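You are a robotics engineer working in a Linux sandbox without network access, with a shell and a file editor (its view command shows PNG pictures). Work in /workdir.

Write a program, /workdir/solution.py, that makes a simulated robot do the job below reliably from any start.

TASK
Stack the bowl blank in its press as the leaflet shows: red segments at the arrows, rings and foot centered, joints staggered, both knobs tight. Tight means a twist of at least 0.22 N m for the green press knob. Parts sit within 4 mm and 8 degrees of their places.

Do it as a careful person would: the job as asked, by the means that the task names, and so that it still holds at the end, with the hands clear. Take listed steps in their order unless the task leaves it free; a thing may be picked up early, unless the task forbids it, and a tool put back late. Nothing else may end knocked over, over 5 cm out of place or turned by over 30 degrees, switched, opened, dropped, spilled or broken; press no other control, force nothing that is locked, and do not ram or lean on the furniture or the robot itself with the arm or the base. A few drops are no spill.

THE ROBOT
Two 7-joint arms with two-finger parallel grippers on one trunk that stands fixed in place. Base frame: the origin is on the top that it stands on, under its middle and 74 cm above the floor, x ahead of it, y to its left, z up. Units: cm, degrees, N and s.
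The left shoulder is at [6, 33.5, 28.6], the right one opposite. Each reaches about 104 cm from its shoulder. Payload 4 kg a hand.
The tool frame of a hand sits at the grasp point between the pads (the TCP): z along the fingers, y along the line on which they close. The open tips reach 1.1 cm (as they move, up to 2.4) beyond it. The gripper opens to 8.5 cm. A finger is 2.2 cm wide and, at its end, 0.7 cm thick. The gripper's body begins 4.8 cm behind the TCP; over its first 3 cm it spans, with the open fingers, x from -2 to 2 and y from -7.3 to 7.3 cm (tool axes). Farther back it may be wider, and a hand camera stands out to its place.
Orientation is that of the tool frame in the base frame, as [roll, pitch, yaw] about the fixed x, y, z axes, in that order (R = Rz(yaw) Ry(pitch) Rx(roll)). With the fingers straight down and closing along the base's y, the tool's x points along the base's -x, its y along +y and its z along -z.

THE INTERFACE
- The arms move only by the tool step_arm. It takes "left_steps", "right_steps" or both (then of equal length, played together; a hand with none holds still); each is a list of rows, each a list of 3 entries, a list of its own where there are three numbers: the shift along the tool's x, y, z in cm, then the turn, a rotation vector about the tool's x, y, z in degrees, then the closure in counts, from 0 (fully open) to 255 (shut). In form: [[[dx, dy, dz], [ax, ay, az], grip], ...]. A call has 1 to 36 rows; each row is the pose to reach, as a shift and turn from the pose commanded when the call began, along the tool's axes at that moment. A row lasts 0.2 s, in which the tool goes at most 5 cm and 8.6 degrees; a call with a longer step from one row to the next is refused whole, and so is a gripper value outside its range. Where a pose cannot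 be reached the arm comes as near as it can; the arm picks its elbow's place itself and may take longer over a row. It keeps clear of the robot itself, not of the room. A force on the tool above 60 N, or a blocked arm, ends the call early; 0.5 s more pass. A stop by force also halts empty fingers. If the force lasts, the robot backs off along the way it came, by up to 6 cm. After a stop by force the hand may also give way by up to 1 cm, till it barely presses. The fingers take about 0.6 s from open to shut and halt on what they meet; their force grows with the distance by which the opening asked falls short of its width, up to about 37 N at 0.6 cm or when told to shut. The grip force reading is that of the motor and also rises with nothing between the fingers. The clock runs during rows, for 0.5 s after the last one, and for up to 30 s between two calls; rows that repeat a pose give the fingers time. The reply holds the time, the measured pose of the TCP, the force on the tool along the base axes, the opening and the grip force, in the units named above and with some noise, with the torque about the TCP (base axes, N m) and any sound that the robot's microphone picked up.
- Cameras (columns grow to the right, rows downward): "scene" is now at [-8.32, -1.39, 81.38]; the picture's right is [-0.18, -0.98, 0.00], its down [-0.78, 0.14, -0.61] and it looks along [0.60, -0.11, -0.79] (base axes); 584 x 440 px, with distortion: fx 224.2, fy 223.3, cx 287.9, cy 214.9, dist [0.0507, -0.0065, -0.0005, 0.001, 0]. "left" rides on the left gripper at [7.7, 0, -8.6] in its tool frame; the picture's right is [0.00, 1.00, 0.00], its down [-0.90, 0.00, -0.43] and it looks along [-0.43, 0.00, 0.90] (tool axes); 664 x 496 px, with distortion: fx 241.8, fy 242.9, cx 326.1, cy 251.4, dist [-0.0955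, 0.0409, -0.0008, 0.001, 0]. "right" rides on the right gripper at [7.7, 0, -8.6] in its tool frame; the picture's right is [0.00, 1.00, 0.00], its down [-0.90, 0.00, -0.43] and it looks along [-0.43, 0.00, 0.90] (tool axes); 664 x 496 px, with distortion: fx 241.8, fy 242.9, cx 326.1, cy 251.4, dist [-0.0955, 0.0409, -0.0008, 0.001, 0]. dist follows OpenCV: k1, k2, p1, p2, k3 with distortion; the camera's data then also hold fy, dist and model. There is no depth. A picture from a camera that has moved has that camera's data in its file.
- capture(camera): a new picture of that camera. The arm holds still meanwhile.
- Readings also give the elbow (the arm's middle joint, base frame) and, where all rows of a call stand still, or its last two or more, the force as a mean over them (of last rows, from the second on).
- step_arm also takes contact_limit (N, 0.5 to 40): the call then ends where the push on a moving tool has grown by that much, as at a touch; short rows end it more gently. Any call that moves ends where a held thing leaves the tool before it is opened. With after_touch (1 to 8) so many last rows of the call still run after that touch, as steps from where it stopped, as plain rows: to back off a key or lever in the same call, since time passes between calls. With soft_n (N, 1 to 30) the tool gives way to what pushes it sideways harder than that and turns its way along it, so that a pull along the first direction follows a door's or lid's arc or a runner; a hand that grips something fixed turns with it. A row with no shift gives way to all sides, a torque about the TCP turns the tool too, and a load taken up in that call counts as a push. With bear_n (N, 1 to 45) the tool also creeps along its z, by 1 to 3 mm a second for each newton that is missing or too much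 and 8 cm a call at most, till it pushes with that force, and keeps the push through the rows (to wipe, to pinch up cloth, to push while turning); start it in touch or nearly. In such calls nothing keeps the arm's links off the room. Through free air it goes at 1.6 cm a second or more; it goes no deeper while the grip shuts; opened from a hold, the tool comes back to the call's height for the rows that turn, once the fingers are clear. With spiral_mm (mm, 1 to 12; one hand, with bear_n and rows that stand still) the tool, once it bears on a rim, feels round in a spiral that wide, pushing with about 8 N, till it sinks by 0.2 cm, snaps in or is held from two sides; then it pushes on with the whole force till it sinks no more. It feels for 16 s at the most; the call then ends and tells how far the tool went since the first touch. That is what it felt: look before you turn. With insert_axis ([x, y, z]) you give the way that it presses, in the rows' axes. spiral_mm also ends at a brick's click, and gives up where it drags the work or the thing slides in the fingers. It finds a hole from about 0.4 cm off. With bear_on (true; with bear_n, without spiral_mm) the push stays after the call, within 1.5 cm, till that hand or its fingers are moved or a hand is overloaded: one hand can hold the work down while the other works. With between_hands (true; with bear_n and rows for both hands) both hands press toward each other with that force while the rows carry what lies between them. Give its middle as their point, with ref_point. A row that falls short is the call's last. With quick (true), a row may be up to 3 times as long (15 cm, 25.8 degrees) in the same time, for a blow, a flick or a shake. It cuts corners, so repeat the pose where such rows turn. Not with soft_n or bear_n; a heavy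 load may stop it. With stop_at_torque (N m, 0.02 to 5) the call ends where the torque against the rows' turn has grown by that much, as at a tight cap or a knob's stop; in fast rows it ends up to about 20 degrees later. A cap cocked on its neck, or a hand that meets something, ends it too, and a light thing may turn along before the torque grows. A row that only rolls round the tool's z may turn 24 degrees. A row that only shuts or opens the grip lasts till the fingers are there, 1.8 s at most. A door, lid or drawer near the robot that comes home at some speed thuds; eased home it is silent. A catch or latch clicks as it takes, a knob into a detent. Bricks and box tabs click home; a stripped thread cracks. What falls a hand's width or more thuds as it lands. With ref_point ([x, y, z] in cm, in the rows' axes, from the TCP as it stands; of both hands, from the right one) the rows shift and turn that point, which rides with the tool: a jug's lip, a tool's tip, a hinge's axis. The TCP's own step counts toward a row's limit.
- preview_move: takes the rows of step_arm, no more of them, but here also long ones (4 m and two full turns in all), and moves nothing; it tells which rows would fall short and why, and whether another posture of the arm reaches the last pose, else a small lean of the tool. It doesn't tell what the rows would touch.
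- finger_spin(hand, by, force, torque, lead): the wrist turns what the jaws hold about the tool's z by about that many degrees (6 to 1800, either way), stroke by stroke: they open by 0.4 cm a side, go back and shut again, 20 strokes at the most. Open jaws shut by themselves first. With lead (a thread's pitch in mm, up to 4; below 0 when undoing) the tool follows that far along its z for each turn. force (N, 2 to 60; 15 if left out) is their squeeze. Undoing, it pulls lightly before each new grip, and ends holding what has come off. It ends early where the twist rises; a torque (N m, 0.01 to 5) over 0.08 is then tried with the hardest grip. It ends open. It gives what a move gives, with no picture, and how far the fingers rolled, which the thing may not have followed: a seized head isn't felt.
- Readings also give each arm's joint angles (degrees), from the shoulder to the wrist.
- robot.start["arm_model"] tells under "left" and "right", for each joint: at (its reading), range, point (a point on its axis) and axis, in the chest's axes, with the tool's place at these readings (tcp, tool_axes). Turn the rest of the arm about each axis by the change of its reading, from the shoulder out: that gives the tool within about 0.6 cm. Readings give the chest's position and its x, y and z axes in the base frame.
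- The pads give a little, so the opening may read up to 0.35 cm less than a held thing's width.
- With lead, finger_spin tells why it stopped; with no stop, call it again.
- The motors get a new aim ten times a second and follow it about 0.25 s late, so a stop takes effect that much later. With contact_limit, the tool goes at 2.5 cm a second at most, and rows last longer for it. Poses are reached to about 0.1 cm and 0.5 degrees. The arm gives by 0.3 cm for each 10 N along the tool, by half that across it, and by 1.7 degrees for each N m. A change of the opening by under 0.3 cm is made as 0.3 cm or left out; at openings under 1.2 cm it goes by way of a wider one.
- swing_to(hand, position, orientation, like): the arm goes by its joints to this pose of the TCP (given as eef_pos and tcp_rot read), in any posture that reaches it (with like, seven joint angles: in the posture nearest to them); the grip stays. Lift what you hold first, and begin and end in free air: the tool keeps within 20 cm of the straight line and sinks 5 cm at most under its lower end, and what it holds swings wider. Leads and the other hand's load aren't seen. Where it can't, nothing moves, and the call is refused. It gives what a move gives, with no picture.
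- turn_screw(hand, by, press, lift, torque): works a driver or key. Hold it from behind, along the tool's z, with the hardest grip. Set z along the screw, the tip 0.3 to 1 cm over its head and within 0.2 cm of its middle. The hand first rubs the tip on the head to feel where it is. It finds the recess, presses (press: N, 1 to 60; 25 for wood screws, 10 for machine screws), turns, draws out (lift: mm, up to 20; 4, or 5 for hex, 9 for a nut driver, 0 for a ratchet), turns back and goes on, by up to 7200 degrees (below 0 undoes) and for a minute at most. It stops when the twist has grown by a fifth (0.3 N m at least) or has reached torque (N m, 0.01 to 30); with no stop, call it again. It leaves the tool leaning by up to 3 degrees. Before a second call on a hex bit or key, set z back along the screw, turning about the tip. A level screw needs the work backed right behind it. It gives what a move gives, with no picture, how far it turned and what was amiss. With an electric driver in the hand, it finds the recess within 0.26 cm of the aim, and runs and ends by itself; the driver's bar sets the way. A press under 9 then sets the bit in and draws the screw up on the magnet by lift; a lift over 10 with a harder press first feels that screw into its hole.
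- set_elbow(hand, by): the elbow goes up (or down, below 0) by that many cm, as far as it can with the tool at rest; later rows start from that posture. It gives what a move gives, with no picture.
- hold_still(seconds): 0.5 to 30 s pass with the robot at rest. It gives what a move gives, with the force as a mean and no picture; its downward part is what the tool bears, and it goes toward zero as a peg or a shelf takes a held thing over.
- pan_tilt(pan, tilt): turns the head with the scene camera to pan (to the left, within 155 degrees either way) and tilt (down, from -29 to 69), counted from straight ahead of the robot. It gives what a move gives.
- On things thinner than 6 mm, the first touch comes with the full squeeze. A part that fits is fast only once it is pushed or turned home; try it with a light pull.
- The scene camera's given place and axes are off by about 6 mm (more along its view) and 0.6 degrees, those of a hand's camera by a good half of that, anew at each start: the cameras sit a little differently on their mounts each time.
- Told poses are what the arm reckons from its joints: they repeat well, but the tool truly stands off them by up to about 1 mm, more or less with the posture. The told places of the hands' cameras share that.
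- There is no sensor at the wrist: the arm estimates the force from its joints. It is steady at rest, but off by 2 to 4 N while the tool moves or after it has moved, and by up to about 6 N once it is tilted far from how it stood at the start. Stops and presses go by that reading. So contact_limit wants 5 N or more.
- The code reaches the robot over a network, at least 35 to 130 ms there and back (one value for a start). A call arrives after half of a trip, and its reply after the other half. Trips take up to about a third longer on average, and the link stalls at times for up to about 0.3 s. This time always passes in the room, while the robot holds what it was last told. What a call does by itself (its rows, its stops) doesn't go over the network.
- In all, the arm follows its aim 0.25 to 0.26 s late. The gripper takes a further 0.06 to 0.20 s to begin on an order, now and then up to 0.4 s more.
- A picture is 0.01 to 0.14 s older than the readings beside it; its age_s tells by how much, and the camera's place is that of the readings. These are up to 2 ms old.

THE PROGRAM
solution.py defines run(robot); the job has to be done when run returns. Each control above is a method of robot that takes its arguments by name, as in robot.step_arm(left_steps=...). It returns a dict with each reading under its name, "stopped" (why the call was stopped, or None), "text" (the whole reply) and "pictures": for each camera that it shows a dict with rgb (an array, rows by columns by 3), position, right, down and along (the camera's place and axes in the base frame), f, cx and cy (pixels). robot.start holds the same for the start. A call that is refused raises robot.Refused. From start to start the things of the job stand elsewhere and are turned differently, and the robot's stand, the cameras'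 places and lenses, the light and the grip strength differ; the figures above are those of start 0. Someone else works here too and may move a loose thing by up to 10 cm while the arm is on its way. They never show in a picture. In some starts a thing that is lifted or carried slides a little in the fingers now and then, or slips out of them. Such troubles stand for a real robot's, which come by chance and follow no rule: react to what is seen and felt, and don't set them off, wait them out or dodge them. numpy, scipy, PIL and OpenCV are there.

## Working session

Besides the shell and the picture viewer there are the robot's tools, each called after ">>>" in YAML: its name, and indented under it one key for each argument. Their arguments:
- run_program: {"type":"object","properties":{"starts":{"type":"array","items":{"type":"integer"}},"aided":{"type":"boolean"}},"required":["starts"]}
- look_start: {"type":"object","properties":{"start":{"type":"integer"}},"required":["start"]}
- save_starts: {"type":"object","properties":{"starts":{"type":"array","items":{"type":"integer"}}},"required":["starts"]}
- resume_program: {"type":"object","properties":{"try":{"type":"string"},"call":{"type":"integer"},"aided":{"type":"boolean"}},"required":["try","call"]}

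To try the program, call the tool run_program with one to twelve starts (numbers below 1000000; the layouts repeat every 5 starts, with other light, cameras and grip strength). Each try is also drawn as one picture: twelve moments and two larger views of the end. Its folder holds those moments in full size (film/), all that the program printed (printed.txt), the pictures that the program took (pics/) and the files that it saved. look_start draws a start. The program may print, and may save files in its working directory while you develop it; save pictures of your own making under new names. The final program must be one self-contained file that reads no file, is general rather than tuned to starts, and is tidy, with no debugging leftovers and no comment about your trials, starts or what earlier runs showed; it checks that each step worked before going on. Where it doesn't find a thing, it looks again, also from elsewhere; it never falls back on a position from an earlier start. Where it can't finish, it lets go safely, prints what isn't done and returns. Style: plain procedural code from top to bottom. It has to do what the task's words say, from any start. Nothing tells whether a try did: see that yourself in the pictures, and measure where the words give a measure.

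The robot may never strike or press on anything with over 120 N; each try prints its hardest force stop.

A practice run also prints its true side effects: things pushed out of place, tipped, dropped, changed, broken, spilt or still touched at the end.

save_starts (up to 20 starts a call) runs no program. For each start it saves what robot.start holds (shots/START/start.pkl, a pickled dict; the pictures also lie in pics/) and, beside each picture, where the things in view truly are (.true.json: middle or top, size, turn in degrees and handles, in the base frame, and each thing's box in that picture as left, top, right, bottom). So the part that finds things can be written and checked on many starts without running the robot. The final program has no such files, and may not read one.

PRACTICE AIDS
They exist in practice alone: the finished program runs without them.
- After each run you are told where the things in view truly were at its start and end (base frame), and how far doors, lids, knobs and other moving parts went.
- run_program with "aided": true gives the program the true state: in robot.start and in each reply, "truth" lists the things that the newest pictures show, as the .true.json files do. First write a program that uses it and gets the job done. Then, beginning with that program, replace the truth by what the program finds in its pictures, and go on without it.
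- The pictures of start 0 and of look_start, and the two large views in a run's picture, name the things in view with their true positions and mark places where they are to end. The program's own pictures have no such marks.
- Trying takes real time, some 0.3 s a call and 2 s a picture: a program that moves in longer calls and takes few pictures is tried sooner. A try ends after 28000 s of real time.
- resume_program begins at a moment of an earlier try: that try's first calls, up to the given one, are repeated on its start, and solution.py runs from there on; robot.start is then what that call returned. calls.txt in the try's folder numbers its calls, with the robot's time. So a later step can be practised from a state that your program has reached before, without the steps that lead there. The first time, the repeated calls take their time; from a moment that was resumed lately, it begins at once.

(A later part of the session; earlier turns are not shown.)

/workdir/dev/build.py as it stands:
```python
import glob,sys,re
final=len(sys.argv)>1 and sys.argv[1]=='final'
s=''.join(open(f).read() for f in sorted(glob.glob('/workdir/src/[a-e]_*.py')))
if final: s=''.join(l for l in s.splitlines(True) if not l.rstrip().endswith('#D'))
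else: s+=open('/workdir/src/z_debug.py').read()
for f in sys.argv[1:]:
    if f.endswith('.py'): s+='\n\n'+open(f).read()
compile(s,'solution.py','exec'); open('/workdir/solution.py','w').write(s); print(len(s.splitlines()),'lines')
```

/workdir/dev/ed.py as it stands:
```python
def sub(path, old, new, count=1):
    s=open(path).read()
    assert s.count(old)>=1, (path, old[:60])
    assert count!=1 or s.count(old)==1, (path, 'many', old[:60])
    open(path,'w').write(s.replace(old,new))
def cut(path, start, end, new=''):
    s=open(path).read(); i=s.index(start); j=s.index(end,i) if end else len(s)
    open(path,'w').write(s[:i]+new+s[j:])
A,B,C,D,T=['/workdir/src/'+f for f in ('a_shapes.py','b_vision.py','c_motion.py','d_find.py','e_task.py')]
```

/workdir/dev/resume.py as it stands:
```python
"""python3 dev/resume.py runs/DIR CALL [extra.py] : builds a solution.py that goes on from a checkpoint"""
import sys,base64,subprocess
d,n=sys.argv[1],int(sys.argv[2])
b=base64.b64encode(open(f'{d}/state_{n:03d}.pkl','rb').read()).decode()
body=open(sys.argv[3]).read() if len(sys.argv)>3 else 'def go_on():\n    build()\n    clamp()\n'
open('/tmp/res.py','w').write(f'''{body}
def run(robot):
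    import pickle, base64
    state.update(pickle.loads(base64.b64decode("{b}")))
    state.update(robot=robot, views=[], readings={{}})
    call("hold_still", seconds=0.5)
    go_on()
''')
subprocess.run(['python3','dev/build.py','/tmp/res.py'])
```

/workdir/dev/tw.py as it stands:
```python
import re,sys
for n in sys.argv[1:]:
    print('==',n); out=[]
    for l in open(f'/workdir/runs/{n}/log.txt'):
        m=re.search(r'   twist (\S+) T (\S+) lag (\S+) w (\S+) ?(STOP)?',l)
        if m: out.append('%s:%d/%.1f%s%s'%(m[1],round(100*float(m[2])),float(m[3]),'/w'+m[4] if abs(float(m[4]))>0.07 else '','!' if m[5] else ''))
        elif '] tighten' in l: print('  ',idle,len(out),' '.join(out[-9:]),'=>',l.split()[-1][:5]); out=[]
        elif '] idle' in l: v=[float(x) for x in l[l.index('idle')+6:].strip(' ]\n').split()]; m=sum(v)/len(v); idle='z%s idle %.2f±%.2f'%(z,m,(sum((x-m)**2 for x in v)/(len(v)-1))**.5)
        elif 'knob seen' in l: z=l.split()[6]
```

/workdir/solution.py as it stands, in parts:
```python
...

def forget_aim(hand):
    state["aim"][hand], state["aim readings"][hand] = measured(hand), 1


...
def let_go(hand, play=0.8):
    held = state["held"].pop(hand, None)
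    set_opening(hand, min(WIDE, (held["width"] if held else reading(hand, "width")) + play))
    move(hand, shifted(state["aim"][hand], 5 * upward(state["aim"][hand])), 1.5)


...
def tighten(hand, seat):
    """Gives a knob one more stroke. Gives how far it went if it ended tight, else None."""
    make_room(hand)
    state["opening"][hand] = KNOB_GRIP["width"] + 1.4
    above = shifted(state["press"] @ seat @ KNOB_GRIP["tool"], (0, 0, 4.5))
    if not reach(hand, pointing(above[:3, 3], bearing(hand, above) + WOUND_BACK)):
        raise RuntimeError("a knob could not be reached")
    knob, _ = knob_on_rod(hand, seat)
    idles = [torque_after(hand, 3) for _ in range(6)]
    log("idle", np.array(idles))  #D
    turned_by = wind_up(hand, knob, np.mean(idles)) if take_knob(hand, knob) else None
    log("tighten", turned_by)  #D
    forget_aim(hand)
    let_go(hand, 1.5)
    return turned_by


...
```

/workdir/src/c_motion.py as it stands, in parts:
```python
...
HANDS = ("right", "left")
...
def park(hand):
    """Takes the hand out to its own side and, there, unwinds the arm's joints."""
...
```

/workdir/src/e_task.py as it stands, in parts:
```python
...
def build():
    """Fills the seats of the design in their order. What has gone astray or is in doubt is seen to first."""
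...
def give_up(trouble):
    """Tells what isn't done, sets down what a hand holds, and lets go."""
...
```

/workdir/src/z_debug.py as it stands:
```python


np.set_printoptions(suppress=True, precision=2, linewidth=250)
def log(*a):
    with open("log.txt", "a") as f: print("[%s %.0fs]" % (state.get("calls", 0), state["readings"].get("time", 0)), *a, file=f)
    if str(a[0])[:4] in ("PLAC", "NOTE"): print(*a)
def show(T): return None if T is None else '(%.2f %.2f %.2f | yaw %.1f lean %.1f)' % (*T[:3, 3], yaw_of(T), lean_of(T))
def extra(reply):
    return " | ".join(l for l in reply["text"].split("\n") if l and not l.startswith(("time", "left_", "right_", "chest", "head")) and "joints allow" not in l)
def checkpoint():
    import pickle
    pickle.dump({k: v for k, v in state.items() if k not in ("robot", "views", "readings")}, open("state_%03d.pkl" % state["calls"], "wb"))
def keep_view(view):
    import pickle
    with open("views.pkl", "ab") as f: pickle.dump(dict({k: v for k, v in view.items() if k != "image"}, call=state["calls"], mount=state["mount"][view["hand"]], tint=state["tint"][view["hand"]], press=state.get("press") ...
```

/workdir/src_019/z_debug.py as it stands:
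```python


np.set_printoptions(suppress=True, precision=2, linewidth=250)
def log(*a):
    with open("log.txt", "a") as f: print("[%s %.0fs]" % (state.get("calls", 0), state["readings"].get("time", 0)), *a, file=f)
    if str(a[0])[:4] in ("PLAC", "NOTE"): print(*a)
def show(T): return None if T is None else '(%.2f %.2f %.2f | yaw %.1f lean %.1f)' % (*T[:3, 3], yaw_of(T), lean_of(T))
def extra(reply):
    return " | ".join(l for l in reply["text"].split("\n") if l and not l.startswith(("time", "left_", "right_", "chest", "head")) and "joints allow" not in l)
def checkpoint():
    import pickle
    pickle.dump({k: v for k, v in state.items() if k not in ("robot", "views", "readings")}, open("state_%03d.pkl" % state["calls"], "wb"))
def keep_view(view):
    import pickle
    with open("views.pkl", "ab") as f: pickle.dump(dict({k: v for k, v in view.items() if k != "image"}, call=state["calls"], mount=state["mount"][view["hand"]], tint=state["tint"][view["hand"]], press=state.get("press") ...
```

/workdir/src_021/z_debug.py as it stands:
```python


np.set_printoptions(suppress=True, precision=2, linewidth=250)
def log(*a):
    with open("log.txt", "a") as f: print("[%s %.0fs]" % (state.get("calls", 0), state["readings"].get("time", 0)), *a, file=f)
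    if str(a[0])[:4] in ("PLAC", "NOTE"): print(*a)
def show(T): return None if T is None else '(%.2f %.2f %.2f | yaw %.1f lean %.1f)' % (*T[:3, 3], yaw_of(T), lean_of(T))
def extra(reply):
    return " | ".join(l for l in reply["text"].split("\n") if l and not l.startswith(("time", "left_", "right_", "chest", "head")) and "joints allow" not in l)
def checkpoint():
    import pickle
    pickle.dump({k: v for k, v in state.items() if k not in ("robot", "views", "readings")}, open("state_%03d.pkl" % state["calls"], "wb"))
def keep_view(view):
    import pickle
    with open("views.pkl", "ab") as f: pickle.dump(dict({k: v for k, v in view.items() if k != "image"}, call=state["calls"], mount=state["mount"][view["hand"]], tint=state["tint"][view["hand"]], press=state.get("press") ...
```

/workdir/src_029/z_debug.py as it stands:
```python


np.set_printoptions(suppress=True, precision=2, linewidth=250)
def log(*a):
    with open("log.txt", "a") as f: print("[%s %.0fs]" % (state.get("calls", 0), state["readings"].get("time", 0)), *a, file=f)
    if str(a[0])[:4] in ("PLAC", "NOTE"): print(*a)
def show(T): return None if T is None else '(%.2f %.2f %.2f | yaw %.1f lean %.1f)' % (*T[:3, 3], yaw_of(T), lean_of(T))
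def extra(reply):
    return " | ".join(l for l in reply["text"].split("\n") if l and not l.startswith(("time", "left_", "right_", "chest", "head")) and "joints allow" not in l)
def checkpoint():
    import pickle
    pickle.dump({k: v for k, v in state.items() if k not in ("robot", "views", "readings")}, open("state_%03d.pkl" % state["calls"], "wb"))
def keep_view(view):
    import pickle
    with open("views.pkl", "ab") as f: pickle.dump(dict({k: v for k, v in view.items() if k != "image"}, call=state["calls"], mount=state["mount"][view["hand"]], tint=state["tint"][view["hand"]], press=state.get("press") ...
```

>>> run_program:
  starts: [30,31,32,33,34]

```text
start 30: the program ran to its end; ended at 1149 s after 669 calls; force stops 0; side effects: none; picture: runs/031_start30/film.png
truly, at the start (base frame, cm): bowl press middle [41.1, 3.7, 7.1], turned 48.0 degrees; red segment middle [23.1, -25.6, 2.0], turned 135.0 degrees; pale segment middle [23.0, -35.0, 2.0], turned -42.0 degrees; dark segment middle [18.4, -20.9, 2.0], turned 139.0 degrees; pale segment middle [37.2, -20.8, 2.0], turned 138.0 degrees; red segment middle [27.9, -11.5, 2.0], turned 136.0 degrees; pale segment middle [27.8, -20.9, 2.0], turned -47.0 degrees; dark segment middle [27.7, -30.3, 2.0], turned 131.0 degrees; pale segment middle [13.6, -25.7, 2.0], turned -49.0 degrees; red segment middle [32.5, -25.5, 2.0], turned -47.0 degrees; pale segment middle [23.1, -16.2, 2.0], turned -44.0 degrees; dark segment middle [32.5, -16.1, 2.0], turned 138.0 degrees; pale segment middle [18.3, -30.3, 2.0], turned -41.0 degrees; large glued ring middle [67.0, 13.2, 1.8], turned 42.0 degrees; small glued ring middle [56.3, 25.3, 1.8], turned 52.0 degrees; bowl foot middle [20.2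, -6.7, 2.3], turned 45.0 degrees
truly, at the end (base frame, cm): bowl press middle [41.0, 3.7, 7.1], turned 47.0 degrees; red segment middle [34.7, 1.8, 3.2], turned -164.0 degrees; pale segment middle [47.3, 2.1, 3.2], turned -14.0 degrees; dark segment middle [47.3, 5.6, 3.2], turned 17.0 degrees; red segment middle [42.5, 10.1, 3.2], turned 76.0 degrees; pale segment middle [36.4, -1.0, 3.2], turned -134.0 degrees; dark segment middle [36.1, 8.3, 3.2], turned 137.0 degrees; pale segment middle [42.9, -2.7, 3.2], turned -73.0 degrees; red segment middle [45.8, -0.9, 3.2], turned -43.0 degrees; pale segment middle [39.1, 10.0, 3.2], turned 107.0 degrees; dark segment middle [39.4, -2.7, 3.2], turned -103.0 degrees; pale segment middle [34.6, 5.2, 3.2], turned 167.0 degrees; large glued ring middle [41.0, 3.7, 5.2], turned 32.0 degrees; small glued ring middle [41.0, 3.7, 7.0], turned 47.0 degrees; bowl foot middle [41.0, 3.7, 9.3], turned 53.0 degrees; press bar middle [40.9, 3.7, 11.8], turned -133.0 degrees
NOTE grasp failed segment  1.52
NOTE slid segment 0.97 [ 0.2   0.05 -0.51] [-0.03  7.86  0.09]
NOTE slid segment 0.94 [-0.19 -0.08  0.36] [-0.06 -7.88 -0.07]
NOTE in doubt segment
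NOTE review [4 4 1 5 5 5 4 4 4 4]
NOTE move aside segment (27.79 -20.94 0.90 | yaw -46.4 lean 0.0) 11 [(0, 0, -1)] True
NOTE set down segment (23.06 -16.28 0.90 | yaw 16.1 lean 0.0)
NOTE in doubt segment
NOTE review [3 5 3 4 6 4 1 1 4 5 1]
NOTE slid large ring 0.99 [ 0.12  0.05 -0.21] [ 0.1  -0.14 -0.2 ]
NOTE slid small ring 0.98 [ 0.11 -0.07 -0.14] [ 0.09  0.06 -0.38]
NOTE slid knob 0.93 [ 0.18  0.01 -0.19] [0.   1.51 0.03]
NOTE put failed knob (0, 0)
NOTE slid knob 0.99 [ 0.04  0.03 -0.15] [-0.03  1.32 -0.03]
The blank is stacked and both knobs are tight.
NOTE travel short left cost 0.7

start 31: the program ran to its end; ended at 1002 s after 581 calls; force stops 0; side effects: none; picture: runs/031_start31/film.png
truly, at the start (base frame, cm): bowl press middle [40.8, 3.5, 7.1], turned 42.0 degrees; red segment middle [23.0, -25.6, 2.0], turned 135.0 degrees; pale segment middle [22.9, -35.0, 2.0], turned -42.0 degrees; dark segment middle [18.3, -20.9, 2.0], turned 139.0 degrees; pale segment middle [37.1, -20.8, 2.0], turned 138.0 degrees; red segment middle [27.8, -11.4, 2.0], turned 136.0 degrees; pale segment middle [27.7, -20.8, 2.0], turned -47.0 degrees; dark segment middle [27.6, -30.2, 2.0], turned 131.0 degrees; pale segment middle [13.6, -25.6, 2.0], turned -49.0 degrees; red segment middle [32.4, -25.5, 2.0], turned -47.0 degrees; pale segment middle [23.0, -16.2, 2.0], turned -44.0 degrees; dark segment middle [32.5, -16.1, 2.0], turned 138.0 degrees; pale segment middle [18.2, -30.3, 2.0], turned -41.0 degrees; large glued ring middle [67.8, 14.5, 1.8], turned 47.0 degrees; small glued ring middle [56.2, 25.6, 1.8], turned 57.0 degrees; bowl foot middle [20.1, -6.7, 2.3], turned 45.0 degrees
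truly, at the end (base frame, cm): bowl press middle [40.8, 3.5, 7.1], turned 40.0 degrees; red segment middle [34.3, 2.4, 3.2], turned -170.0 degrees; dark segment middle [47.2, 4.7, 3.2], turned 10.0 degrees; pale segment middle [35.7, -0.6, 3.2], turned -140.0 degrees; red segment middle [43.0, 9.7, 3.2], turned 70.0 degrees; pale segment middle [34.6, 5.9, 3.2], turned 160.0 degrees; dark segment middle [36.5, 8.6, 3.2], turned 130.0 degrees; pale segment middle [41.9, -3.0, 3.2], turned -80.0 degrees; red segment middle [45.0, -1.5, 3.2], turned -50.0 degrees; pale segment middle [39.6, 10.1, 3.2], turned 100.0 degrees; dark segment middle [38.5, -2.7, 3.2], turned -110.0 degrees; pale segment middle [46.9, 1.3, 3.2], turned -20.0 degrees; large glued ring middle [40.7, 3.5, 5.2], turned 55.0 degrees; small glued ring middle [40.8, 3.5, 7.0], turned 40.0 degrees; bowl foot middle [40.8, 3.6, 9.3], turned 52.0 degrees; press bar middle [40.7, 3.6, 11.8], turned -140.0 degrees
NOTE not there segment (27.74 -30.71 0.90 | yaw 131.7 lean 0.0)
NOTE slid large ring 0.99 [ 0.06  0.05 -0.12] [ 0.05 -0.19 -0.31]
NOTE slid small ring 1.00 [ 0.05  0.13 -0.07] [ 0.03 -0.01  0.04]
NOTE slid knob 0.93 [ 0.09  0.03 -0.21] [-0.06  0.26  0.01]
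The blank is stacked and both knobs are tight.
NOTE travel short left cost 0.7

start 32: the program ran to its end; ended at 1093 s after 627 calls; force stops 0; side effects: none; picture: runs/031_start32/film.png
truly, at the start (base frame, cm): bowl press middle [43.6, 1.6, 7.1], turned 43.0 degrees; red segment middle [23.7, -26.7, 2.0], turned 134.0 degrees; pale segment middle [23.4, -36.1, 2.0], turned -44.0 degrees; dark segment middle [19.1, -22.0, 2.0], turned 138.0 degrees; pale segment middle [37.9, -22.3, 2.0], turned 137.0 degrees; red segment middle [28.8, -12.7, 2.0], turned 135.0 degrees; pale segment middle [28.5, -22.1, 2.0], turned -48.0 degrees; dark segment middle [28.2, -31.5, 2.0], turned 130.0 degrees; pale segment middle [14.3, -26.6, 2.0], turned -50.0 degrees; red segment middle [33.1, -26.9, 2.0], turned -48.0 degrees; pale segment middle [23.9, -17.3, 2.0], turned -46.0 degrees; dark segment middle [33.4, -17.5, 2.0], turned 137.0 degrees; pale segment middle [18.8, -31.4, 2.0], turned -42.0 degrees; large glued ring middle [66.5, 18.0, 1.8], turned 38.0 degrees; small glued ring middle [56.5, 30.6, 1.8], turned 48.0 degrees; bowl foot middle [21.2, -7.8, 2.3], turned 44.0 degrees
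truly, at the end (base frame, cm): bowl press middle [43.6, 1.7, 7.1], turned 43.0 degrees; red segment middle [37.2, 0.3, 3.2], turned -167.0 degrees; pale segment middle [38.7, -2.9, 3.2], turned -137.0 degrees; dark segment middle [50.0, 3.1, 3.2], turned 13.0 degrees; pale segment middle [45.0, -4.7, 3.2], turned -77.0 degrees; red segment middle [45.6, 7.9, 3.2], turned 73.0 degrees; dark segment middle [39.2, 6.5, 3.2], turned 133.0 degrees; pale segment middle [42.1, 8.2, 3.2], turned 103.0 degrees; red segment middle [48.0, -3.2, 3.2], turned -48.0 degrees; pale segment middle [37.3, 3.8, 3.2], turned 162.0 degrees; dark segment middle [41.6, -4.6, 3.2], turned -107.0 degrees; pale segment middle [49.8, -0.3, 3.2], turned -17.0 degrees; large glued ring middle [43.6, 1.7, 5.2], turned 58.0 degrees; small glued ring middle [43.6, 1.7, 7.0], turned 72.0 degrees; bowl foot middle [43.6, 1.7, 9.3], turned 64.0 degrees; press bar middle [43.5, 1.7, 11.8], turned -137.0 degrees
NOTE grasp failed segment  1.49
NOTE slid segment 0.80 [-0.21 -0.01  0.41] [ 0.02  0.07 -0.08]
NOTE slid segment 1.00 [-0.19  0.    0.26] [ 0.03  3.   -0.04]
NOTE move aside segment (28.37 -22.22 0.90 | yaw -47.7 lean 0.0) 11 [(0, 0, -1)] True
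NOTE set down segment (23.77 -17.41 0.90 | yaw 14.2 lean 0.0)
NOTE put failed knob (0, 0)
The blank is stacked and both knobs are tight.
NOTE travel short left cost 0.8

start 33: the program ran to its end; ended at 982 s after 579 calls; force stops 0; side effects: none; picture: runs/031_start33/film.png
truly, at the start (base frame, cm): bowl press middle [42.7, 3.2, 7.1], turned 40.0 degrees; red segment middle [23.1, -25.6, 2.0], turned 135.0 degrees; pale segment middle [23.0, -35.0, 2.0], turned -42.0 degrees; dark segment middle [18.4, -20.9, 2.0], turned 139.0 degrees; pale segment middle [37.2, -20.8, 2.0], turned 138.0 degrees; red segment middle [27.9, -11.5, 2.0], turned 136.0 degrees; pale segment middle [27.8, -20.9, 2.0], turned -47.0 degrees; dark segment middle [27.7, -30.3, 2.0], turned 131.0 degrees; pale segment middle [13.6, -25.7, 2.0], turned -49.0 degrees; red segment middle [32.5, -25.5, 2.0], turned -47.0 degrees; pale segment middle [23.1, -16.2, 2.0], turned -44.0 degrees; dark segment middle [32.5, -16.1, 2.0], turned 138.0 degrees; pale segment middle [18.3, -30.3, 2.0], turned -41.0 degrees; large glued ring middle [67.2, 15.2, 1.8], turned 38.0 degrees; small glued ring middle [57.2, 27.8, 1.8], turned 48.0 degrees; bowl foot middle [20.2, -6.7, 2.3], turned 45.0 degrees
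truly, at the end (base frame, cm): bowl press middle [42.7, 3.4, 7.1], turned 38.0 degrees; red segment middle [36.2, 2.4, 3.2], turned -171.0 degrees; pale segment middle [37.6, -0.7, 3.2], turned -142.0 degrees; dark segment middle [38.6, 8.5, 3.2], turned 128.0 degrees; pale segment middle [48.9, 0.9, 3.2], turned -22.0 degrees; dark segment middle [49.2, 4.3, 3.2], turned 9.0 degrees; red segment middle [46.9, -1.8, 3.2], turned -52.0 degrees; pale segment middle [36.5, 5.8, 3.2], turned 158.0 degrees; dark segment middle [40.3, -2.7, 3.2], turned -112.0 degrees; pale segment middle [43.6, -3.2, 3.2], turned -82.0 degrees; large glued ring middle [42.7, 3.4, 5.2], turned 54.0 degrees; small glued ring middle [42.7, 3.4, 7.0], turned 39.0 degrees; bowl foot middle [42.8, 3.4, 9.3], turned 80.0 degrees; press bar middle [42.7, 3.4, 11.8], turned -142.0 degrees; green press knob middle [33.7, -3.7, 14.4], turned -79.0 degrees; green press knob middle [51.7, 10.5, 14.4], turned 46.0 degrees
NOTE slid large ring 0.97 [ 0.08  0.03 -0.17] [-0.2  -0.06 -0.07]
NOTE slid knob 0.89 [ 0.    0.02 -0.24] [0.07 0.33 0.  ]
The blank is stacked and both knobs are tight.
NOTE travel short left cost 1.2

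start 34: the program ran to its end; ended at 1026 s after 603 calls; force stops 0; side effects: none; picture: runs/031_start34/film.png
truly, at the start (base frame, cm): bowl press middle [42.7, 3.6, 7.1], turned 43.0 degrees; red segment middle [23.1, -25.6, 2.0], turned 135.0 degrees; pale segment middle [23.0, -35.0, 2.0], turned -42.0 degrees; dark segment middle [18.4, -20.9, 2.0], turned 139.0 degrees; pale segment middle [37.2, -20.8, 2.0], turned 138.0 degrees; red segment middle [27.9, -11.4, 2.0], turned 136.0 degrees; pale segment middle [27.8, -20.9, 2.0], turned -47.0 degrees; dark segment middle [27.7, -30.3, 2.0], turned 131.0 degrees; pale segment middle [13.7, -25.7, 2.0], turned -49.0 degrees; red segment middle [32.5, -25.5, 2.0], turned -47.0 degrees; pale segment middle [23.1, -16.2, 2.0], turned -44.0 degrees; dark segment middle [32.5, -16.1, 2.0], turned 138.0 degrees; pale segment middle [18.3, -30.3, 2.0], turned -41.0 degrees; large glued ring middle [66.8, 14.3, 1.8], turned 45.0 degrees; small glued ring middle [55.4, 25.7, 1.8], turned 55.0 degrees; bowl foot middle [20.2, -6.7, 2.3], turned 45.0 degrees
truly, at the end (base frame, cm): bowl press middle [42.8, 3.5, 7.1], turned 42.0 degrees; red segment middle [36.4, 2.2, 3.2], turned -168.0 degrees; dark segment middle [49.2, 5.0, 3.2], turned 12.0 degrees; pale segment middle [37.8, -0.9, 3.2], turned -138.0 degrees; red segment middle [44.9, 9.8, 3.2], turned 72.0 degrees; pale segment middle [44.1, -3.0, 3.2], turned -78.0 degrees; dark segment middle [38.4, 8.5, 3.2], turned 132.0 degrees; pale segment middle [41.5, 10.0, 3.2], turned 102.0 degrees; red segment middle [47.1, -1.4, 3.2], turned -48.0 degrees; pale segment middle [36.5, 5.7, 3.2], turned 162.0 degrees; dark segment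 middle [40.7, -2.7, 3.2], turned -108.0 degrees; pale segment middle [49.1, 1.4, 3.2], turned -18.0 degrees; large glued ring middle [42.8, 3.6, 5.2], turned 27.0 degrees; small glued ring middle [42.8, 3.5, 7.0], turned 72.0 degrees; bowl foot middle [42.8, 3.7, 9.3], turned 87.0 degrees; press bar middle [42.7, 3.5, 11.8], turned -138.0 degrees
NOTE not there segment (22.71 -25.72 0.90 | yaw 136.3 lean 0.0)
NOTE move aside segment (25.29 -27.53 0.90 | yaw 137.4 lean 0.0) 4 [(0, 0, -1)] True
NOTE set down segment (32.21 -25.55 0.90 | yaw 132.8 lean 0.0)
NOTE slid large ring 0.98 [ 0.06  0.06 -0.15] [-0.01  0.13 -0.02]
NOTE slid small ring 1.00 [ 0.09  0.14 -0.05] [ 0.02 -0.19  0.05]
NOTE slid knob 0.93 [ 0.19  0.01 -0.25] [-0.09  0.1   0.09]
NOTE slid knob 0.91 [ 0.01  0.04 -0.23] [-0.14  0.47  0.14]
The blank is stacked and both knobs are tight.
NOTE travel short left cost 0.5
```

```bash
cd /workdir && for s in 30 33; do tail -12 runs/031_start$s/log.txt | cut -c1-260; echo; done; python3 dev/tw.py runs/031_start3* | cut -c1-220 | tail -40
```

```text
[663 1141s]    twist 5 T 0.64 lag 1.44 w 0.07 
[664 1142s]   move l [48.9  12.   15.73] h37 err [-0.01 -0.02 -0.03  0.2  -0.01  1.04] F [-4.7  0.7 -0.8] w 3.87 j [ 42.  32.  24.  94. -15.  57. -50.] el 63.9  
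[664 1142s]    twist 7 T 0.95 lag 1.04 w 0.11 
[664 1142s] tighten 7
[665 1143s]   move l [48.89 11.98 15.7 ] h38 err [ 0.12 -0.01  0.02  0.06 -0.08 -1.3 ] F [-0.7  0.6  0.8] w 5.43 j [ 41.  32.  24.  94. -15.  57. -49.] el 63.89  
[666 1144s]   move l [48.9  11.97 20.7 ] h38 err [ 0.07 -0.06  0.01 -0.02 -0.14 -1.3 ] F [ 0.3 -1.2 -0.5] w 5.43 j [ 42.  29.  24.  89. -13.  65. -51.] el 65.31  
[666 1144s]   travel left cost 0.7 turn -22 False 0 13 [  2.  23.  28.  74. -10.  86.  10.] 
[667 1147s]   move l [51.12 45.53 34.  ] h15 err [ 0.45  0.06 -0.07 -0.12  0.07 -0.8 ] F [-1.2  1.   0.5] w 5.43 j [  2.  23.  29.  73. -11.  86.  11.] el 67.09  
[667 1147s] NOTE travel short left cost 0.7 
[667 1147s]   travel left cost 0.6 turn 1 False 0 1 [  3.  23.  29.  74. -11.  86.  10.] 
[668 1148s]   move l [51.12 45.53 34.  ] h15 err [-0.04 -0.1   0.03 -0.22  0.04  0.1 ] F [-1.5  0.8  0.4] w 5.43 j [  3.  23.  29.  74. -11.  86.  10.] el 67.29  
[669 1149s]   elbow left 0.1 [  3.  23.  29.  74. -11.  86.  10.] meant [ 0. 22. 25. 74. -9. 86.  9.] 

[574 973s] look left 3.9
[574 973s] press (42.77 3.43 -0.00 | yaw 38.4 lean 0.2) 1.00
[574 973s]    twist 11 T 0.63 lag 0.85 w 0.05 
[574 973s] tighten 11
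[575 975s]   move l [33.8  -3.69 15.76] h39 err [ 0.   0.   0.  -0.   0.   0.1] F [ 0.4 -0.8 -0.2] w 5.41 j [ 70.  31.  26.  97. -16.  56. -77.] el 64.6  
[576 976s]   move l [33.81 -3.7  20.76] h39 err [ 0.07 -0.03  0.05 -0.35 -0.53 -1.3 ] F [-0.4 -0.5 -0.1] w 5.41 j [ 71.  27.  27.  93. -13.  63. -78.] el 65.99  
[576 976s]   travel left cost 1.2 turn -23 True 0 17 [  8.  24.  38.  75. -14.  87.  13.] 
[577 981s]   move l [51.02 45.55 34.  ] h15 err [ 0.51 -0.2  -0.08  0.    0.   -0.7 ] F [0.3 0.1 0. ] w 5.41 j [  8.  24.  37.  74. -14.  87.  13.] el 66.8  
[577 981s] NOTE travel short left cost 1.2 
[577 981s]   travel left cost 0.9 turn 1 False 0 1 [  8.  23.  37.  75. -14.  86.  13.] 
[578 982s]   move l [51.02 45.55 34.  ] h15 err [ 0.    0.03  0.07 -0.03  0.1   0.2 ] F [ 0.3 -1.5  0.3] w 5.41 j [  8.  24.  37.  74. -14.  87.  13.] el 67.02  
[579 982s]   elbow left 0.4 [  8.  24.  37.  74. -14.  87.  13.] meant [ 1. 22. 25. 74. -9. 86.  9.] 

== runs/031_start30Traceback (most recent call last):
  File "/workdir/dev/tw.py", line 4, in <module>
    for l in open(f'/workdir/runs/{n}/log.txt'):
             ~~~~^^^^^^^^^^^^^^^^^^^^^^^^^^^^^^
FileNotFoundError: [Errno 2] No such file or directory: '/workdir/runs/runs/031_start30/log.txt'
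```

View /workdir/runs/031_start30/film.png

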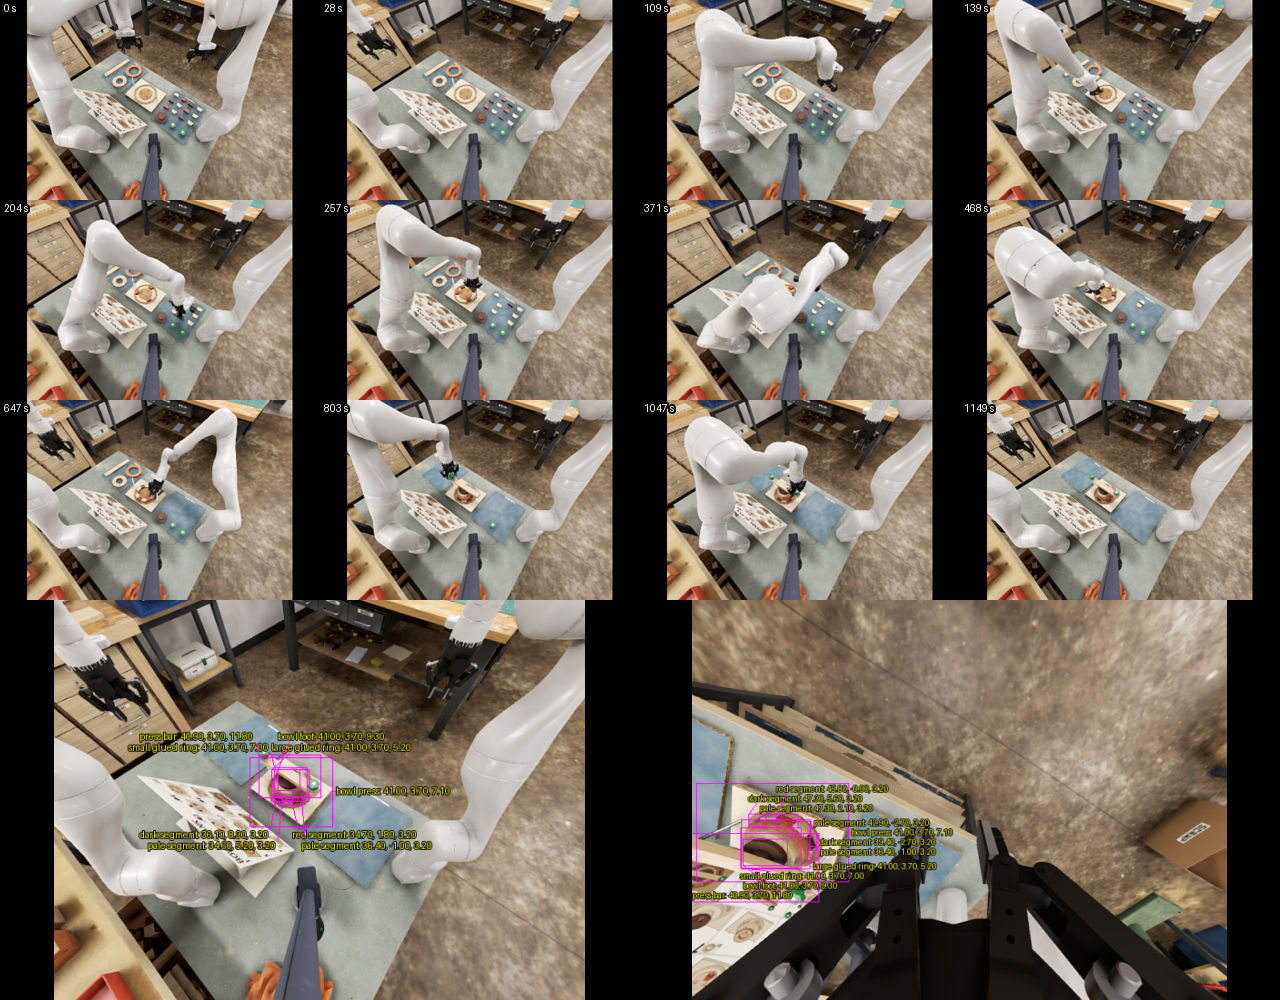

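```bash
cd /workdir && python3 dev/tw.py 031_start30 031_start31 031_start32 031_start33 031_start34 | cut -c1-200 | tail -60; grep -h "knob touch" runs/031_start3*/log.txt
```

```text
== 031_start30
   z13.10 idle 0.07±0.03 11 9:47/1.2 12:56/1.2 14:47/0.9 17:45/1.0 20:43/0.8 23:57/1.0 25:62/1.2 27:58/1.1 29:65/1.2 => 29
   z12.94 idle 0.12±0.05 4 3:63/1.1 5:68/1.1 7:54/1.6/w0.11 9:65/1.3/w0.17 => 9
   z13.06 idle 0.01±0.04 6 3:43/0.8 6:52/0.9 8:49/1.0 11:68/0.8 13:63/1.0 15:78/0.9 => 15
   z12.93 idle 0.06±0.04 3 3:62/0.8 5:64/1.4 7:95/1.0/w0.11 => 7
== 031_start31
   z13.08 idle 0.09±0.11 3 3:54/1.2 5:77/1.6 7:63/1.4 => 7
   z12.94 idle 0.08±0.08 2 3:79/1.5 5:97/1.7/w0.08 => 5
   z13.11 idle 0.01±0.10 3 3:59/0.8 5:71/0.6 7:66/0.6 => 7
   z12.95 idle 0.08±0.07 4 3:53/1.1 5:61/1.6/w0.08 7:64/1.2/w0.08 9:95/1.4/w0.13 => 9
== 031_start32
   z13.03 idle -0.00±0.05 34 102:34/0.6 105:51/0.8 107:41/0.7 110:53/0.8 112:41/0.7 115:53/1.0 117:53/0.9 119:84/1.4 121:79/1.6/w0.13 => 121
   z12.98 idle -0.00±0.03 4 3:61/0.9 5:64/0.8 7:64/0.8 9:61/0.7 => 9
   z12.96 idle 0.02±0.02 2 3:71/0.9 5:74/1.1 => 5
   z13.01 idle 0.04±0.05 4 3:56/0.9 5:60/1.1 7:42/1.0 10:66/1.0/w0.13 => 10
== 031_start33
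   z12.98 idle 0.03±0.04 6 3:58/1.1 5:47/1.0 8:22/0.6 11:80/1.2 13:52/1.3 15:72/1.1 => 15
   z12.98 idle 0.04±0.05 13 12:38/1.0 15:35/0.8 18:45/1.0 21:75/1.0/w0.08 23:26/0.9/w0.08 26:36/1.0/w0.08 29:32/0.9/w0.08 32:68/1.0/w0.08 34:81/1.2/w0.08 => 34
   z12.99 idle 0.09±0.05 3 3:64/1.5 5:62/1.3 7:81/1.3 => 7
   z12.97 idle 0.12±0.04 5 3:61/1.1 5:71/0.9 7:54/0.8 9:52/0.8 11:63/0.8 => 11
== 031_start34
   z13.09 idle -0.03±0.05 26 48:44/1.1 51:49/0.9 54:51/1.1 56:56/1.1 58:54/0.8 60:48/0.8 63:40/1.2 66:48/0.8 69:55/1.1 => 69
   z12.95 idle 0.04±0.02 4 3:41/0.9 6:65/1.3/w0.08 8:55/1.4/w0.12 10:73/1.4/w0.12 => 10
   z13.09 idle -0.08±0.06 3 3:65/0.6 5:65/0.7 7:66/0.9 => 7
   z12.94 idle -0.04±0.06 3 3:59/1.2 5:67/1.2/w0.08 7:69/1.5/w0.12 => 7
[422 777s] knob touch 0.19
[426 782s] knob touch -0.28
[517 944s] knob touch -0.30
[350 631s] knob touch -0.35
[443 798s] knob touch -0.36
[366 692s] knob touch -0.45
[452 851s] knob touch -0.07
[456 856s] knob touch -0.51
[327 597s] knob touch -0.41
[415 754s] knob touch -0.33
[351 645s] knob touch -0.24
[443 810s] knob touch -0.30
```

```bash
cd /workdir && PYTHONPATH=dev python3 - <<'EOF'
from ed import *
sub(T, '''    forget_aim(hand)
    let_go(hand, 1.5)
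''', '''    let_go(hand, 1.5)
    forget_aim(hand)
''')
EOF
python3 dev/build.py final && python3 dev/lint.py && grep -n "log(\|#D\|checkpoint\|keep_view\|open(\|pickle\|truth" solution.py; grep -n "^ *#\|  # " solution.py | cut -c1-150; cp solution.py solution_final_a.py
```

```text
1868 lines
unused top: ['run']
1868 lines; over 120: 0 max 120
91:# Colours are log(red / green), log(blue / green) and the green value.
448:    logs = np.log(np.maximum(rgb, 0) + 4)
465:        brighter = colour[..., 2] - np.log(green + 4)
1075:            state["press"], state["tint"][hand] = press, np.nanmedian(colours, 0) - (red, blue, np.log(green + 4))
18:# What the program knows as it goes; begin() tells what it holds.
22:# ---------------------------------------------------------------- geometry
83:# ---------------------------------------------------------------- the things
91:# Colours are log(red / green), log(blue / green) and the green value.
142:# A shape holds: edges and solids to fit it by; outline, face and colours to search for it by, in steps of
143:# yaw_step over its period; and alike, the poses of the thing in the shape's frame that look the same.
264:# ---------------------------------------------------------------- seeing
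382:# The slack of a part that stands level, and the spans in pixels within which a fit looks for edges, round by round.
612:# ---------------------------------------------------------------- what is known of the bench
614:# The stack holds pairs of a kind and a seat, which is a pose in the frame of the press. A loose part is
615:# astray unless it stands on the mat. Things are pairs of a kind and a pose in the base frame.
667:# ---------------------------------------------------------------- knowing the arms
672:# On the way, a load stays so high over the bench, and so far from known things, even if it sags. The hand stays nearer.
674:# Ways of doing a thing are weighed by a cost; from this cost on, a way is ruled out.
676:# Points of the hand, and how far each of them has to stay from the middle of an arm's column.
865:# ---------------------------------------------------------------- moving
1016:# ---------------------------------------------------------------- finding the things
1248:# ---------------------------------------------------------------- choosing how to hold a part
1250:# A knob is turned in strokes, each of which begins with the wrist wound back.
1272:# The grips by which parts go into the press, and those by which they may be moved about on the bench.
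1291:# A part that can't be set upright in one go is first let go with one of these directions downward.
1358:# ---------------------------------------------------------------- picking and placing
1552:# ---------------------------------------------------------------- turning the knobs
1555:# The twist asked of a knob, in N m: the 0.22 of the task, and a margin for the error of the arm's estimate.
1670:# ---------------------------------------------------------------- building the stack
1791:# ---------------------------------------------------------------- the job
1810:        "parked": set(),        # the hands that are out of the way
1811:        "views": [],            # the latest views that still hold
1812:        "loose": [],            # the parts known to lie on the bench
1813:        "spots": [],            # where parts have lain
1814:        "last seen": {},        # by kind: where a search should begin
1815:        "misses": [],           # the grasps that have failed
1816:        "stack": [],            # the parts in the press
1817:        "in doubt": False,      # whether the stack needs another look
1818:        "knobs": [],            # the hand and the seat of each knob that is on its rod
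```

```bash
cd /workdir && sed -n '/^# -* finding the things/,/^def colour_seen/p' solution.py; sed -n '/^# -* the job/,$p' solution.py
```

```text
# ---------------------------------------------------------------- finding the things

GOOD_FIT = 0.85
CLEAR_OF_TRUNK = 22


def views_over(spots, height=TRAVEL_Z + 2, turns=(0, 120, -120)):
    """New views, two from each pose: over each spot in turn, and then again with the camera on another side."""
    for turn, spot in itertools.product(turns, spots):
        point, options = (max(spot[0], CLEAR_OF_TRUNK), spot[1], height), []
        for hand, extra_turn, tilt in itertools.product(HANDS, (0, 30, -30), (20, 10, 35)):
            tool = pointing(point, bearing(hand, pointing(point, 0)) + turn + extra_turn, tilt)
            cost = strain(hand, tool) + 3 * (hand in state["parked"]) + 0.01 * abs(extra_turn) + 0.02 * abs(tilt - 20)
            options.append((cost, hand, tool))
        for cost, hand, tool in sorted(options, key=lambda option: option[0])[:4]:
            if cost > 8:
                break
            make_room(hand)
            if reach_cost(hand, [tool]) < RULED_OUT and clear_of_robot(hand, tool) and travel(hand, tool):
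                look(hand)
                move(hand, tool @ pose((0, 6, 0)))
                look(hand)
                yield state["views"][-2:]
                break


def spot_in(view):
    """Where the view's middle meets the bench."""
    camera = camera_of(view)
    return camera[:3, 3] + camera[:3, 2] * camera[2, 3] / max(-camera[2, 2], 0.5)


def find_press():
    """The pose of the press, from the first views or else from new ones over the bench."""
    ahead = [np.array([45, y, 0]) for y in (0, -25, 25)]
    for views in itertools.chain([state["views"][::-1]], views_over(ahead, 36, (0, 90))):
        for view in views:
            fits = [fit("press", guess, [view], np.array([2, 2, 1, 1, 1, 20]))
                    for guess in candidates(view, "press", 0, spot_in(view), 40, 4)]
            place, share = best_of(fits)
            if share > 0.8:
                return level(*place[:2, 3], 0, yaw_of(place))
    raise RuntimeError("the press was not found")


def calibrate_hand(hand):
    """Views the empty press from several sides to learn the camera's mount and its colour cast."""
    make_room(hand)
    for _ in range(3):
        centre, views = state["press"][:3, 3], []
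        along = bearing(hand, pointing(centre, 0))
        order = np.sign(wrapped(heading(state["aim"][hand]) - along))
        for turn, tilt in ((110, 0), (40, 30), (-40, 0), (-110, 30)):
            if travel(hand, pointing((*centre[:2], TRAVEL_Z), along + order * turn, tilt)):
                views.append(look(hand))
        press, share = calibrate(views, state["press"]) if len(views) > 2 else (None, 0)
        if share > GOOD_FIT:
            red, blue, green = SHAPES["press"]["colours"][0]
            colours = [colour_at(view, mapped(press, SHAPES["press"]["face"])) for view in views]
            state["press"], state["tint"][hand] = press, np.nanmedian(colours, 0) - (red, blue, np.log(green + 4))
            return
        state["mount"][hand], state["views"] = np.eye(4), views
        state["press"] = find_press()
    raise RuntimeError("the press could not be measured")


def arrow_angles():
    """The directions of the three arrows in the frame of the press, from the latest views or else from new ones."""
    def redness(angle, views):
        points = mapped(state["press"] @ level(0, 0, FENCE_TOP, angle), [(3.1, 0.3, 0), (3.1, -0.3, 0), (3.8, 0, 0)])
        colours = np.array([colour_at(view, points) for view in views])
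        return np.nanmean(colours[:, 0] + 0.5 * colours[:, 1])

    for views in itertools.chain([state["views"][-4:]], views_over([state["press"][:3, 3]])):
        scores = np.array([redness(angle, views) for angle in range(0, 360, 30)])
        first = int(np.argmax(scores.reshape(3, 4).min(0)))
        if scores[first::4].min() > np.median(scores) + 0.1:
            return 30 * first + np.array([0, 120, 240])
    raise RuntimeError("the arrows of the press were not seen")


def colour_seen(kind, points, views, others):
# ---------------------------------------------------------------- the job

def design(arrows):
    """The kind, wood and seat of each part, in the order of the leaflet."""
    woods = {"red": arrows, "dark": arrows + 60, "pale": np.r_[arrows + 30, arrows + 90]}
    steps = [("segment", wood, level(0, 0, 0, angle) @ pose((GROOVE_RADIUS, 0, BOARD_TOP)))
             for wood, angles in woods.items() for angle in angles]
    steps += [("large ring", None, level(0, 0, 4.3, 15)), ("small ring", None, level(0, 0, 6.1)),
              ("foot", None, level(0, 0, 7.9)), ("bar", None, level(0, 0, 10.7))]
    return steps + [("knob", None, level(x, 0, 13.0)) for x in (-ROD_X, ROD_X)]


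def begin(robot):
    """Fills the state with what is known at the start."""
    state.clear()
    state.update({
        "robot": robot,
        "readings": dict(robot.start),
        "chest": pose(robot.start["chest position"]),
        "parked": set(),        # the hands that are out of the way
        "views": [],            # the latest views that still hold
        "loose": [],            # the parts known to lie on the bench
        "spots": [],            # where parts have lain
        "last seen": {},        # by kind: where a search should begin
        "misses": [],           # the grasps that have failed
        "stack": [],            # the parts in the press
        "in doubt": False,      # whether the stack needs another look
        "knobs": [],            # the hand and the seat of each knob that is on its rod
    })
    state["chest"][:3, :3] = np.transpose(robot.start["chest axes"])
    by_hand = ("arm", "shoulder", "aim", "aim readings", "opening", "held", "camera on tool", "mount", "tint")
    state.update({name: {} for name in by_hand})
    for hand in HANDS:
        forget_aim(hand)
        picture = robot.start["pictures"][hand]
        state["arm"][hand] = {name: np.array(value, float) for name, value in robot.start["arm_model"][hand].items()}
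        state["shoulder"][hand] = mapped(state["chest"], state["arm"][hand]["point"][1])
        state["camera on tool"][hand] = inverse(measured(hand)) @ make_view(hand, picture, WIDE)["told"]
        state["mount"][hand], state["tint"][hand], state["opening"][hand] = np.eye(4), np.zeros(3), WIDE
        state["views"].append(make_view(hand, picture, WIDE))


def take_stock():
    """Measures the press and the cameras, reads the arrows, and notes the parts that are in view."""
    first_views = state["views"]
    state["press"] = find_press()
    for hand in ("left", "right"):
        calibrate_hand(hand)
    state["design"] = design(arrow_angles())
    state["views"] = first_views + state["views"][-8:]
    take_in(state["views"][::-1])


def give_up(trouble):
    """Tells what isn't done, sets down what a hand holds, and lets go."""
    print(f"Not finished: {trouble}.")
    for kind in reversed(PARTS):
        if unplaced(kind):
            print(f"Not in the press: {unplaced(kind)} x {kind}.")
    print("The knobs are not known to be tight.")
    for hand in set(HANDS) - state["parked"]:
        if hand in state["held"]:
            set_down(hand, state["held"][hand]["origin"])
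        else:
            let_go(hand, 1.4)


def run(robot):
    begin(robot)
    try:
        take_stock()
        build()
        clamp()
        print("The blank is stacked and both knobs are tight.")
    except (RuntimeError, robot.Refused) as trouble:
        give_up(trouble)
    for hand in HANDS:
        park(hand)
```

```bash
cd /workdir && ls runs/031_start33 | grep state | tr '\n' ' '; cat > /tmp/gu.py <<'EOF'
def line_up(hand, seat):
    raise RuntimeError("test trouble")
def go_on():
    try:
        build()
    except RuntimeError as trouble:
        give_up(trouble)
    for hand in HANDS: park(hand)
EOF
n=$(ls runs/031_start33 | grep state | sed -n 3p | tr -dc 0-9); echo $n; python3 dev/resume.py runs/031_start33 $((10#$n)) /tmp/gu.py
```

```text
state_021.pkl state_045.pkl state_062.pkl state_081.pkl state_101.pkl state_120.pkl state_137.pkl state_159.pkl state_180.pkl state_201.pkl state_219.pkl state_236.pkl state_254.pkl state_270.pkl state_285.pkl state_300.pkl state_315.pkl state_401.pkl state_489.pkl 062
1947 lines
```

>>> resume_program:
  try: "031_start33"
  call: 62
  aided: true

```text
start 33: the program ran to its end; ended at 180 s after 17 calls; force stops 0; side effects: none; picture: runs/032_start33/film.png
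truly, at the start (base frame, cm): bowl press middle [42.7, 3.2, 7.1], turned 40.0 degrees; red segment middle [23.1, -25.6, 2.0], turned 135.0 degrees; pale segment middle [23.0, -35.0, 2.0], turned -42.0 degrees; dark segment middle [18.4, -20.9, 2.0], turned 139.0 degrees; pale segment middle [37.2, -20.8, 2.0], turned 138.0 degrees; red segment middle [27.9, -11.5, 2.0], turned 136.0 degrees; pale segment middle [27.8, -20.9, 2.0], turned -47.0 degrees; dark segment middle [27.7, -30.3, 2.0], turned 131.0 degrees; pale segment middle [13.6, -25.7, 2.0], turned -49.0 degrees; red segment middle [32.5, -25.5, 2.0], turned -47.0 degrees; pale segment middle [23.1, -16.2, 2.0], turned -44.0 degrees; dark segment middle [32.5, -16.1, 2.0], turned 138.0 degrees; pale segment middle [18.3, -30.3, 2.0], turned -41.0 degrees; large glued ring middle [67.2, 15.2, 1.8], turned 38.0 degrees; small glued ring middle [57.2, 27.8, 1.8], turned 48.0 degrees; bowl foot middle [20.2, -6.7, 2.3], turned 45.0 degrees
truly, at the end (base frame, cm): bowl press middle [42.7, 3.2, 7.1], turned 40.0 degrees; red segment middle [36.2, 2.0, 3.2], turned -170.0 degrees; pale segment middle [23.0, -35.0, 2.0], turned -42.0 degrees; dark segment middle [18.4, -20.9, 2.0], turned 139.0 degrees; pale segment middle [37.2, -20.8, 2.0], turned 138.0 degrees; red segment middle [44.9, 9.4, 3.2], turned 71.0 degrees; pale segment middle [27.8, -20.9, 2.0], turned -47.0 degrees; dark segment middle [27.7, -30.3, 2.0], turned 131.0 degrees; pale segment middle [13.6, -25.7, 2.0], turned -49.0 degrees; red segment middle [32.5, -25.5, 2.0], turned -47.0 degrees; pale segment middle [23.1, -16.2, 2.0], turned -44.0 degrees; dark segment middle [32.5, -16.1, 2.0], turned 138.0 degrees; pale segment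 middle [18.3, -30.3, 2.0], turned -41.0 degrees; large glued ring middle [67.2, 15.2, 1.8], turned 38.0 degrees; small glued ring middle [57.2, 27.8, 1.8], turned 48.0 degrees; bowl foot middle [20.2, -6.7, 2.3], turned 45.0 degrees
Not finished: test trouble.
Not in the press: 10 x segment.
Not in the press: 1 x large ring.
Not in the press: 1 x small ring.
Not in the press: 1 x foot.
Not in the press: 1 x bar.
Not in the press: 2 x knob.
The knobs are not known to be tight.
NOTE set down segment (32.51 -25.50 0.90 | yaw -46.7 lean 0.0)
```

```bash
cd /workdir && python3 dev/build.py final && cmp solution.py solution_final_a.py && md5sum solution.py
```

```text
1868 lines
7f73a8d76aae8f499c3f95c0f8f44fd5  solution.py
```

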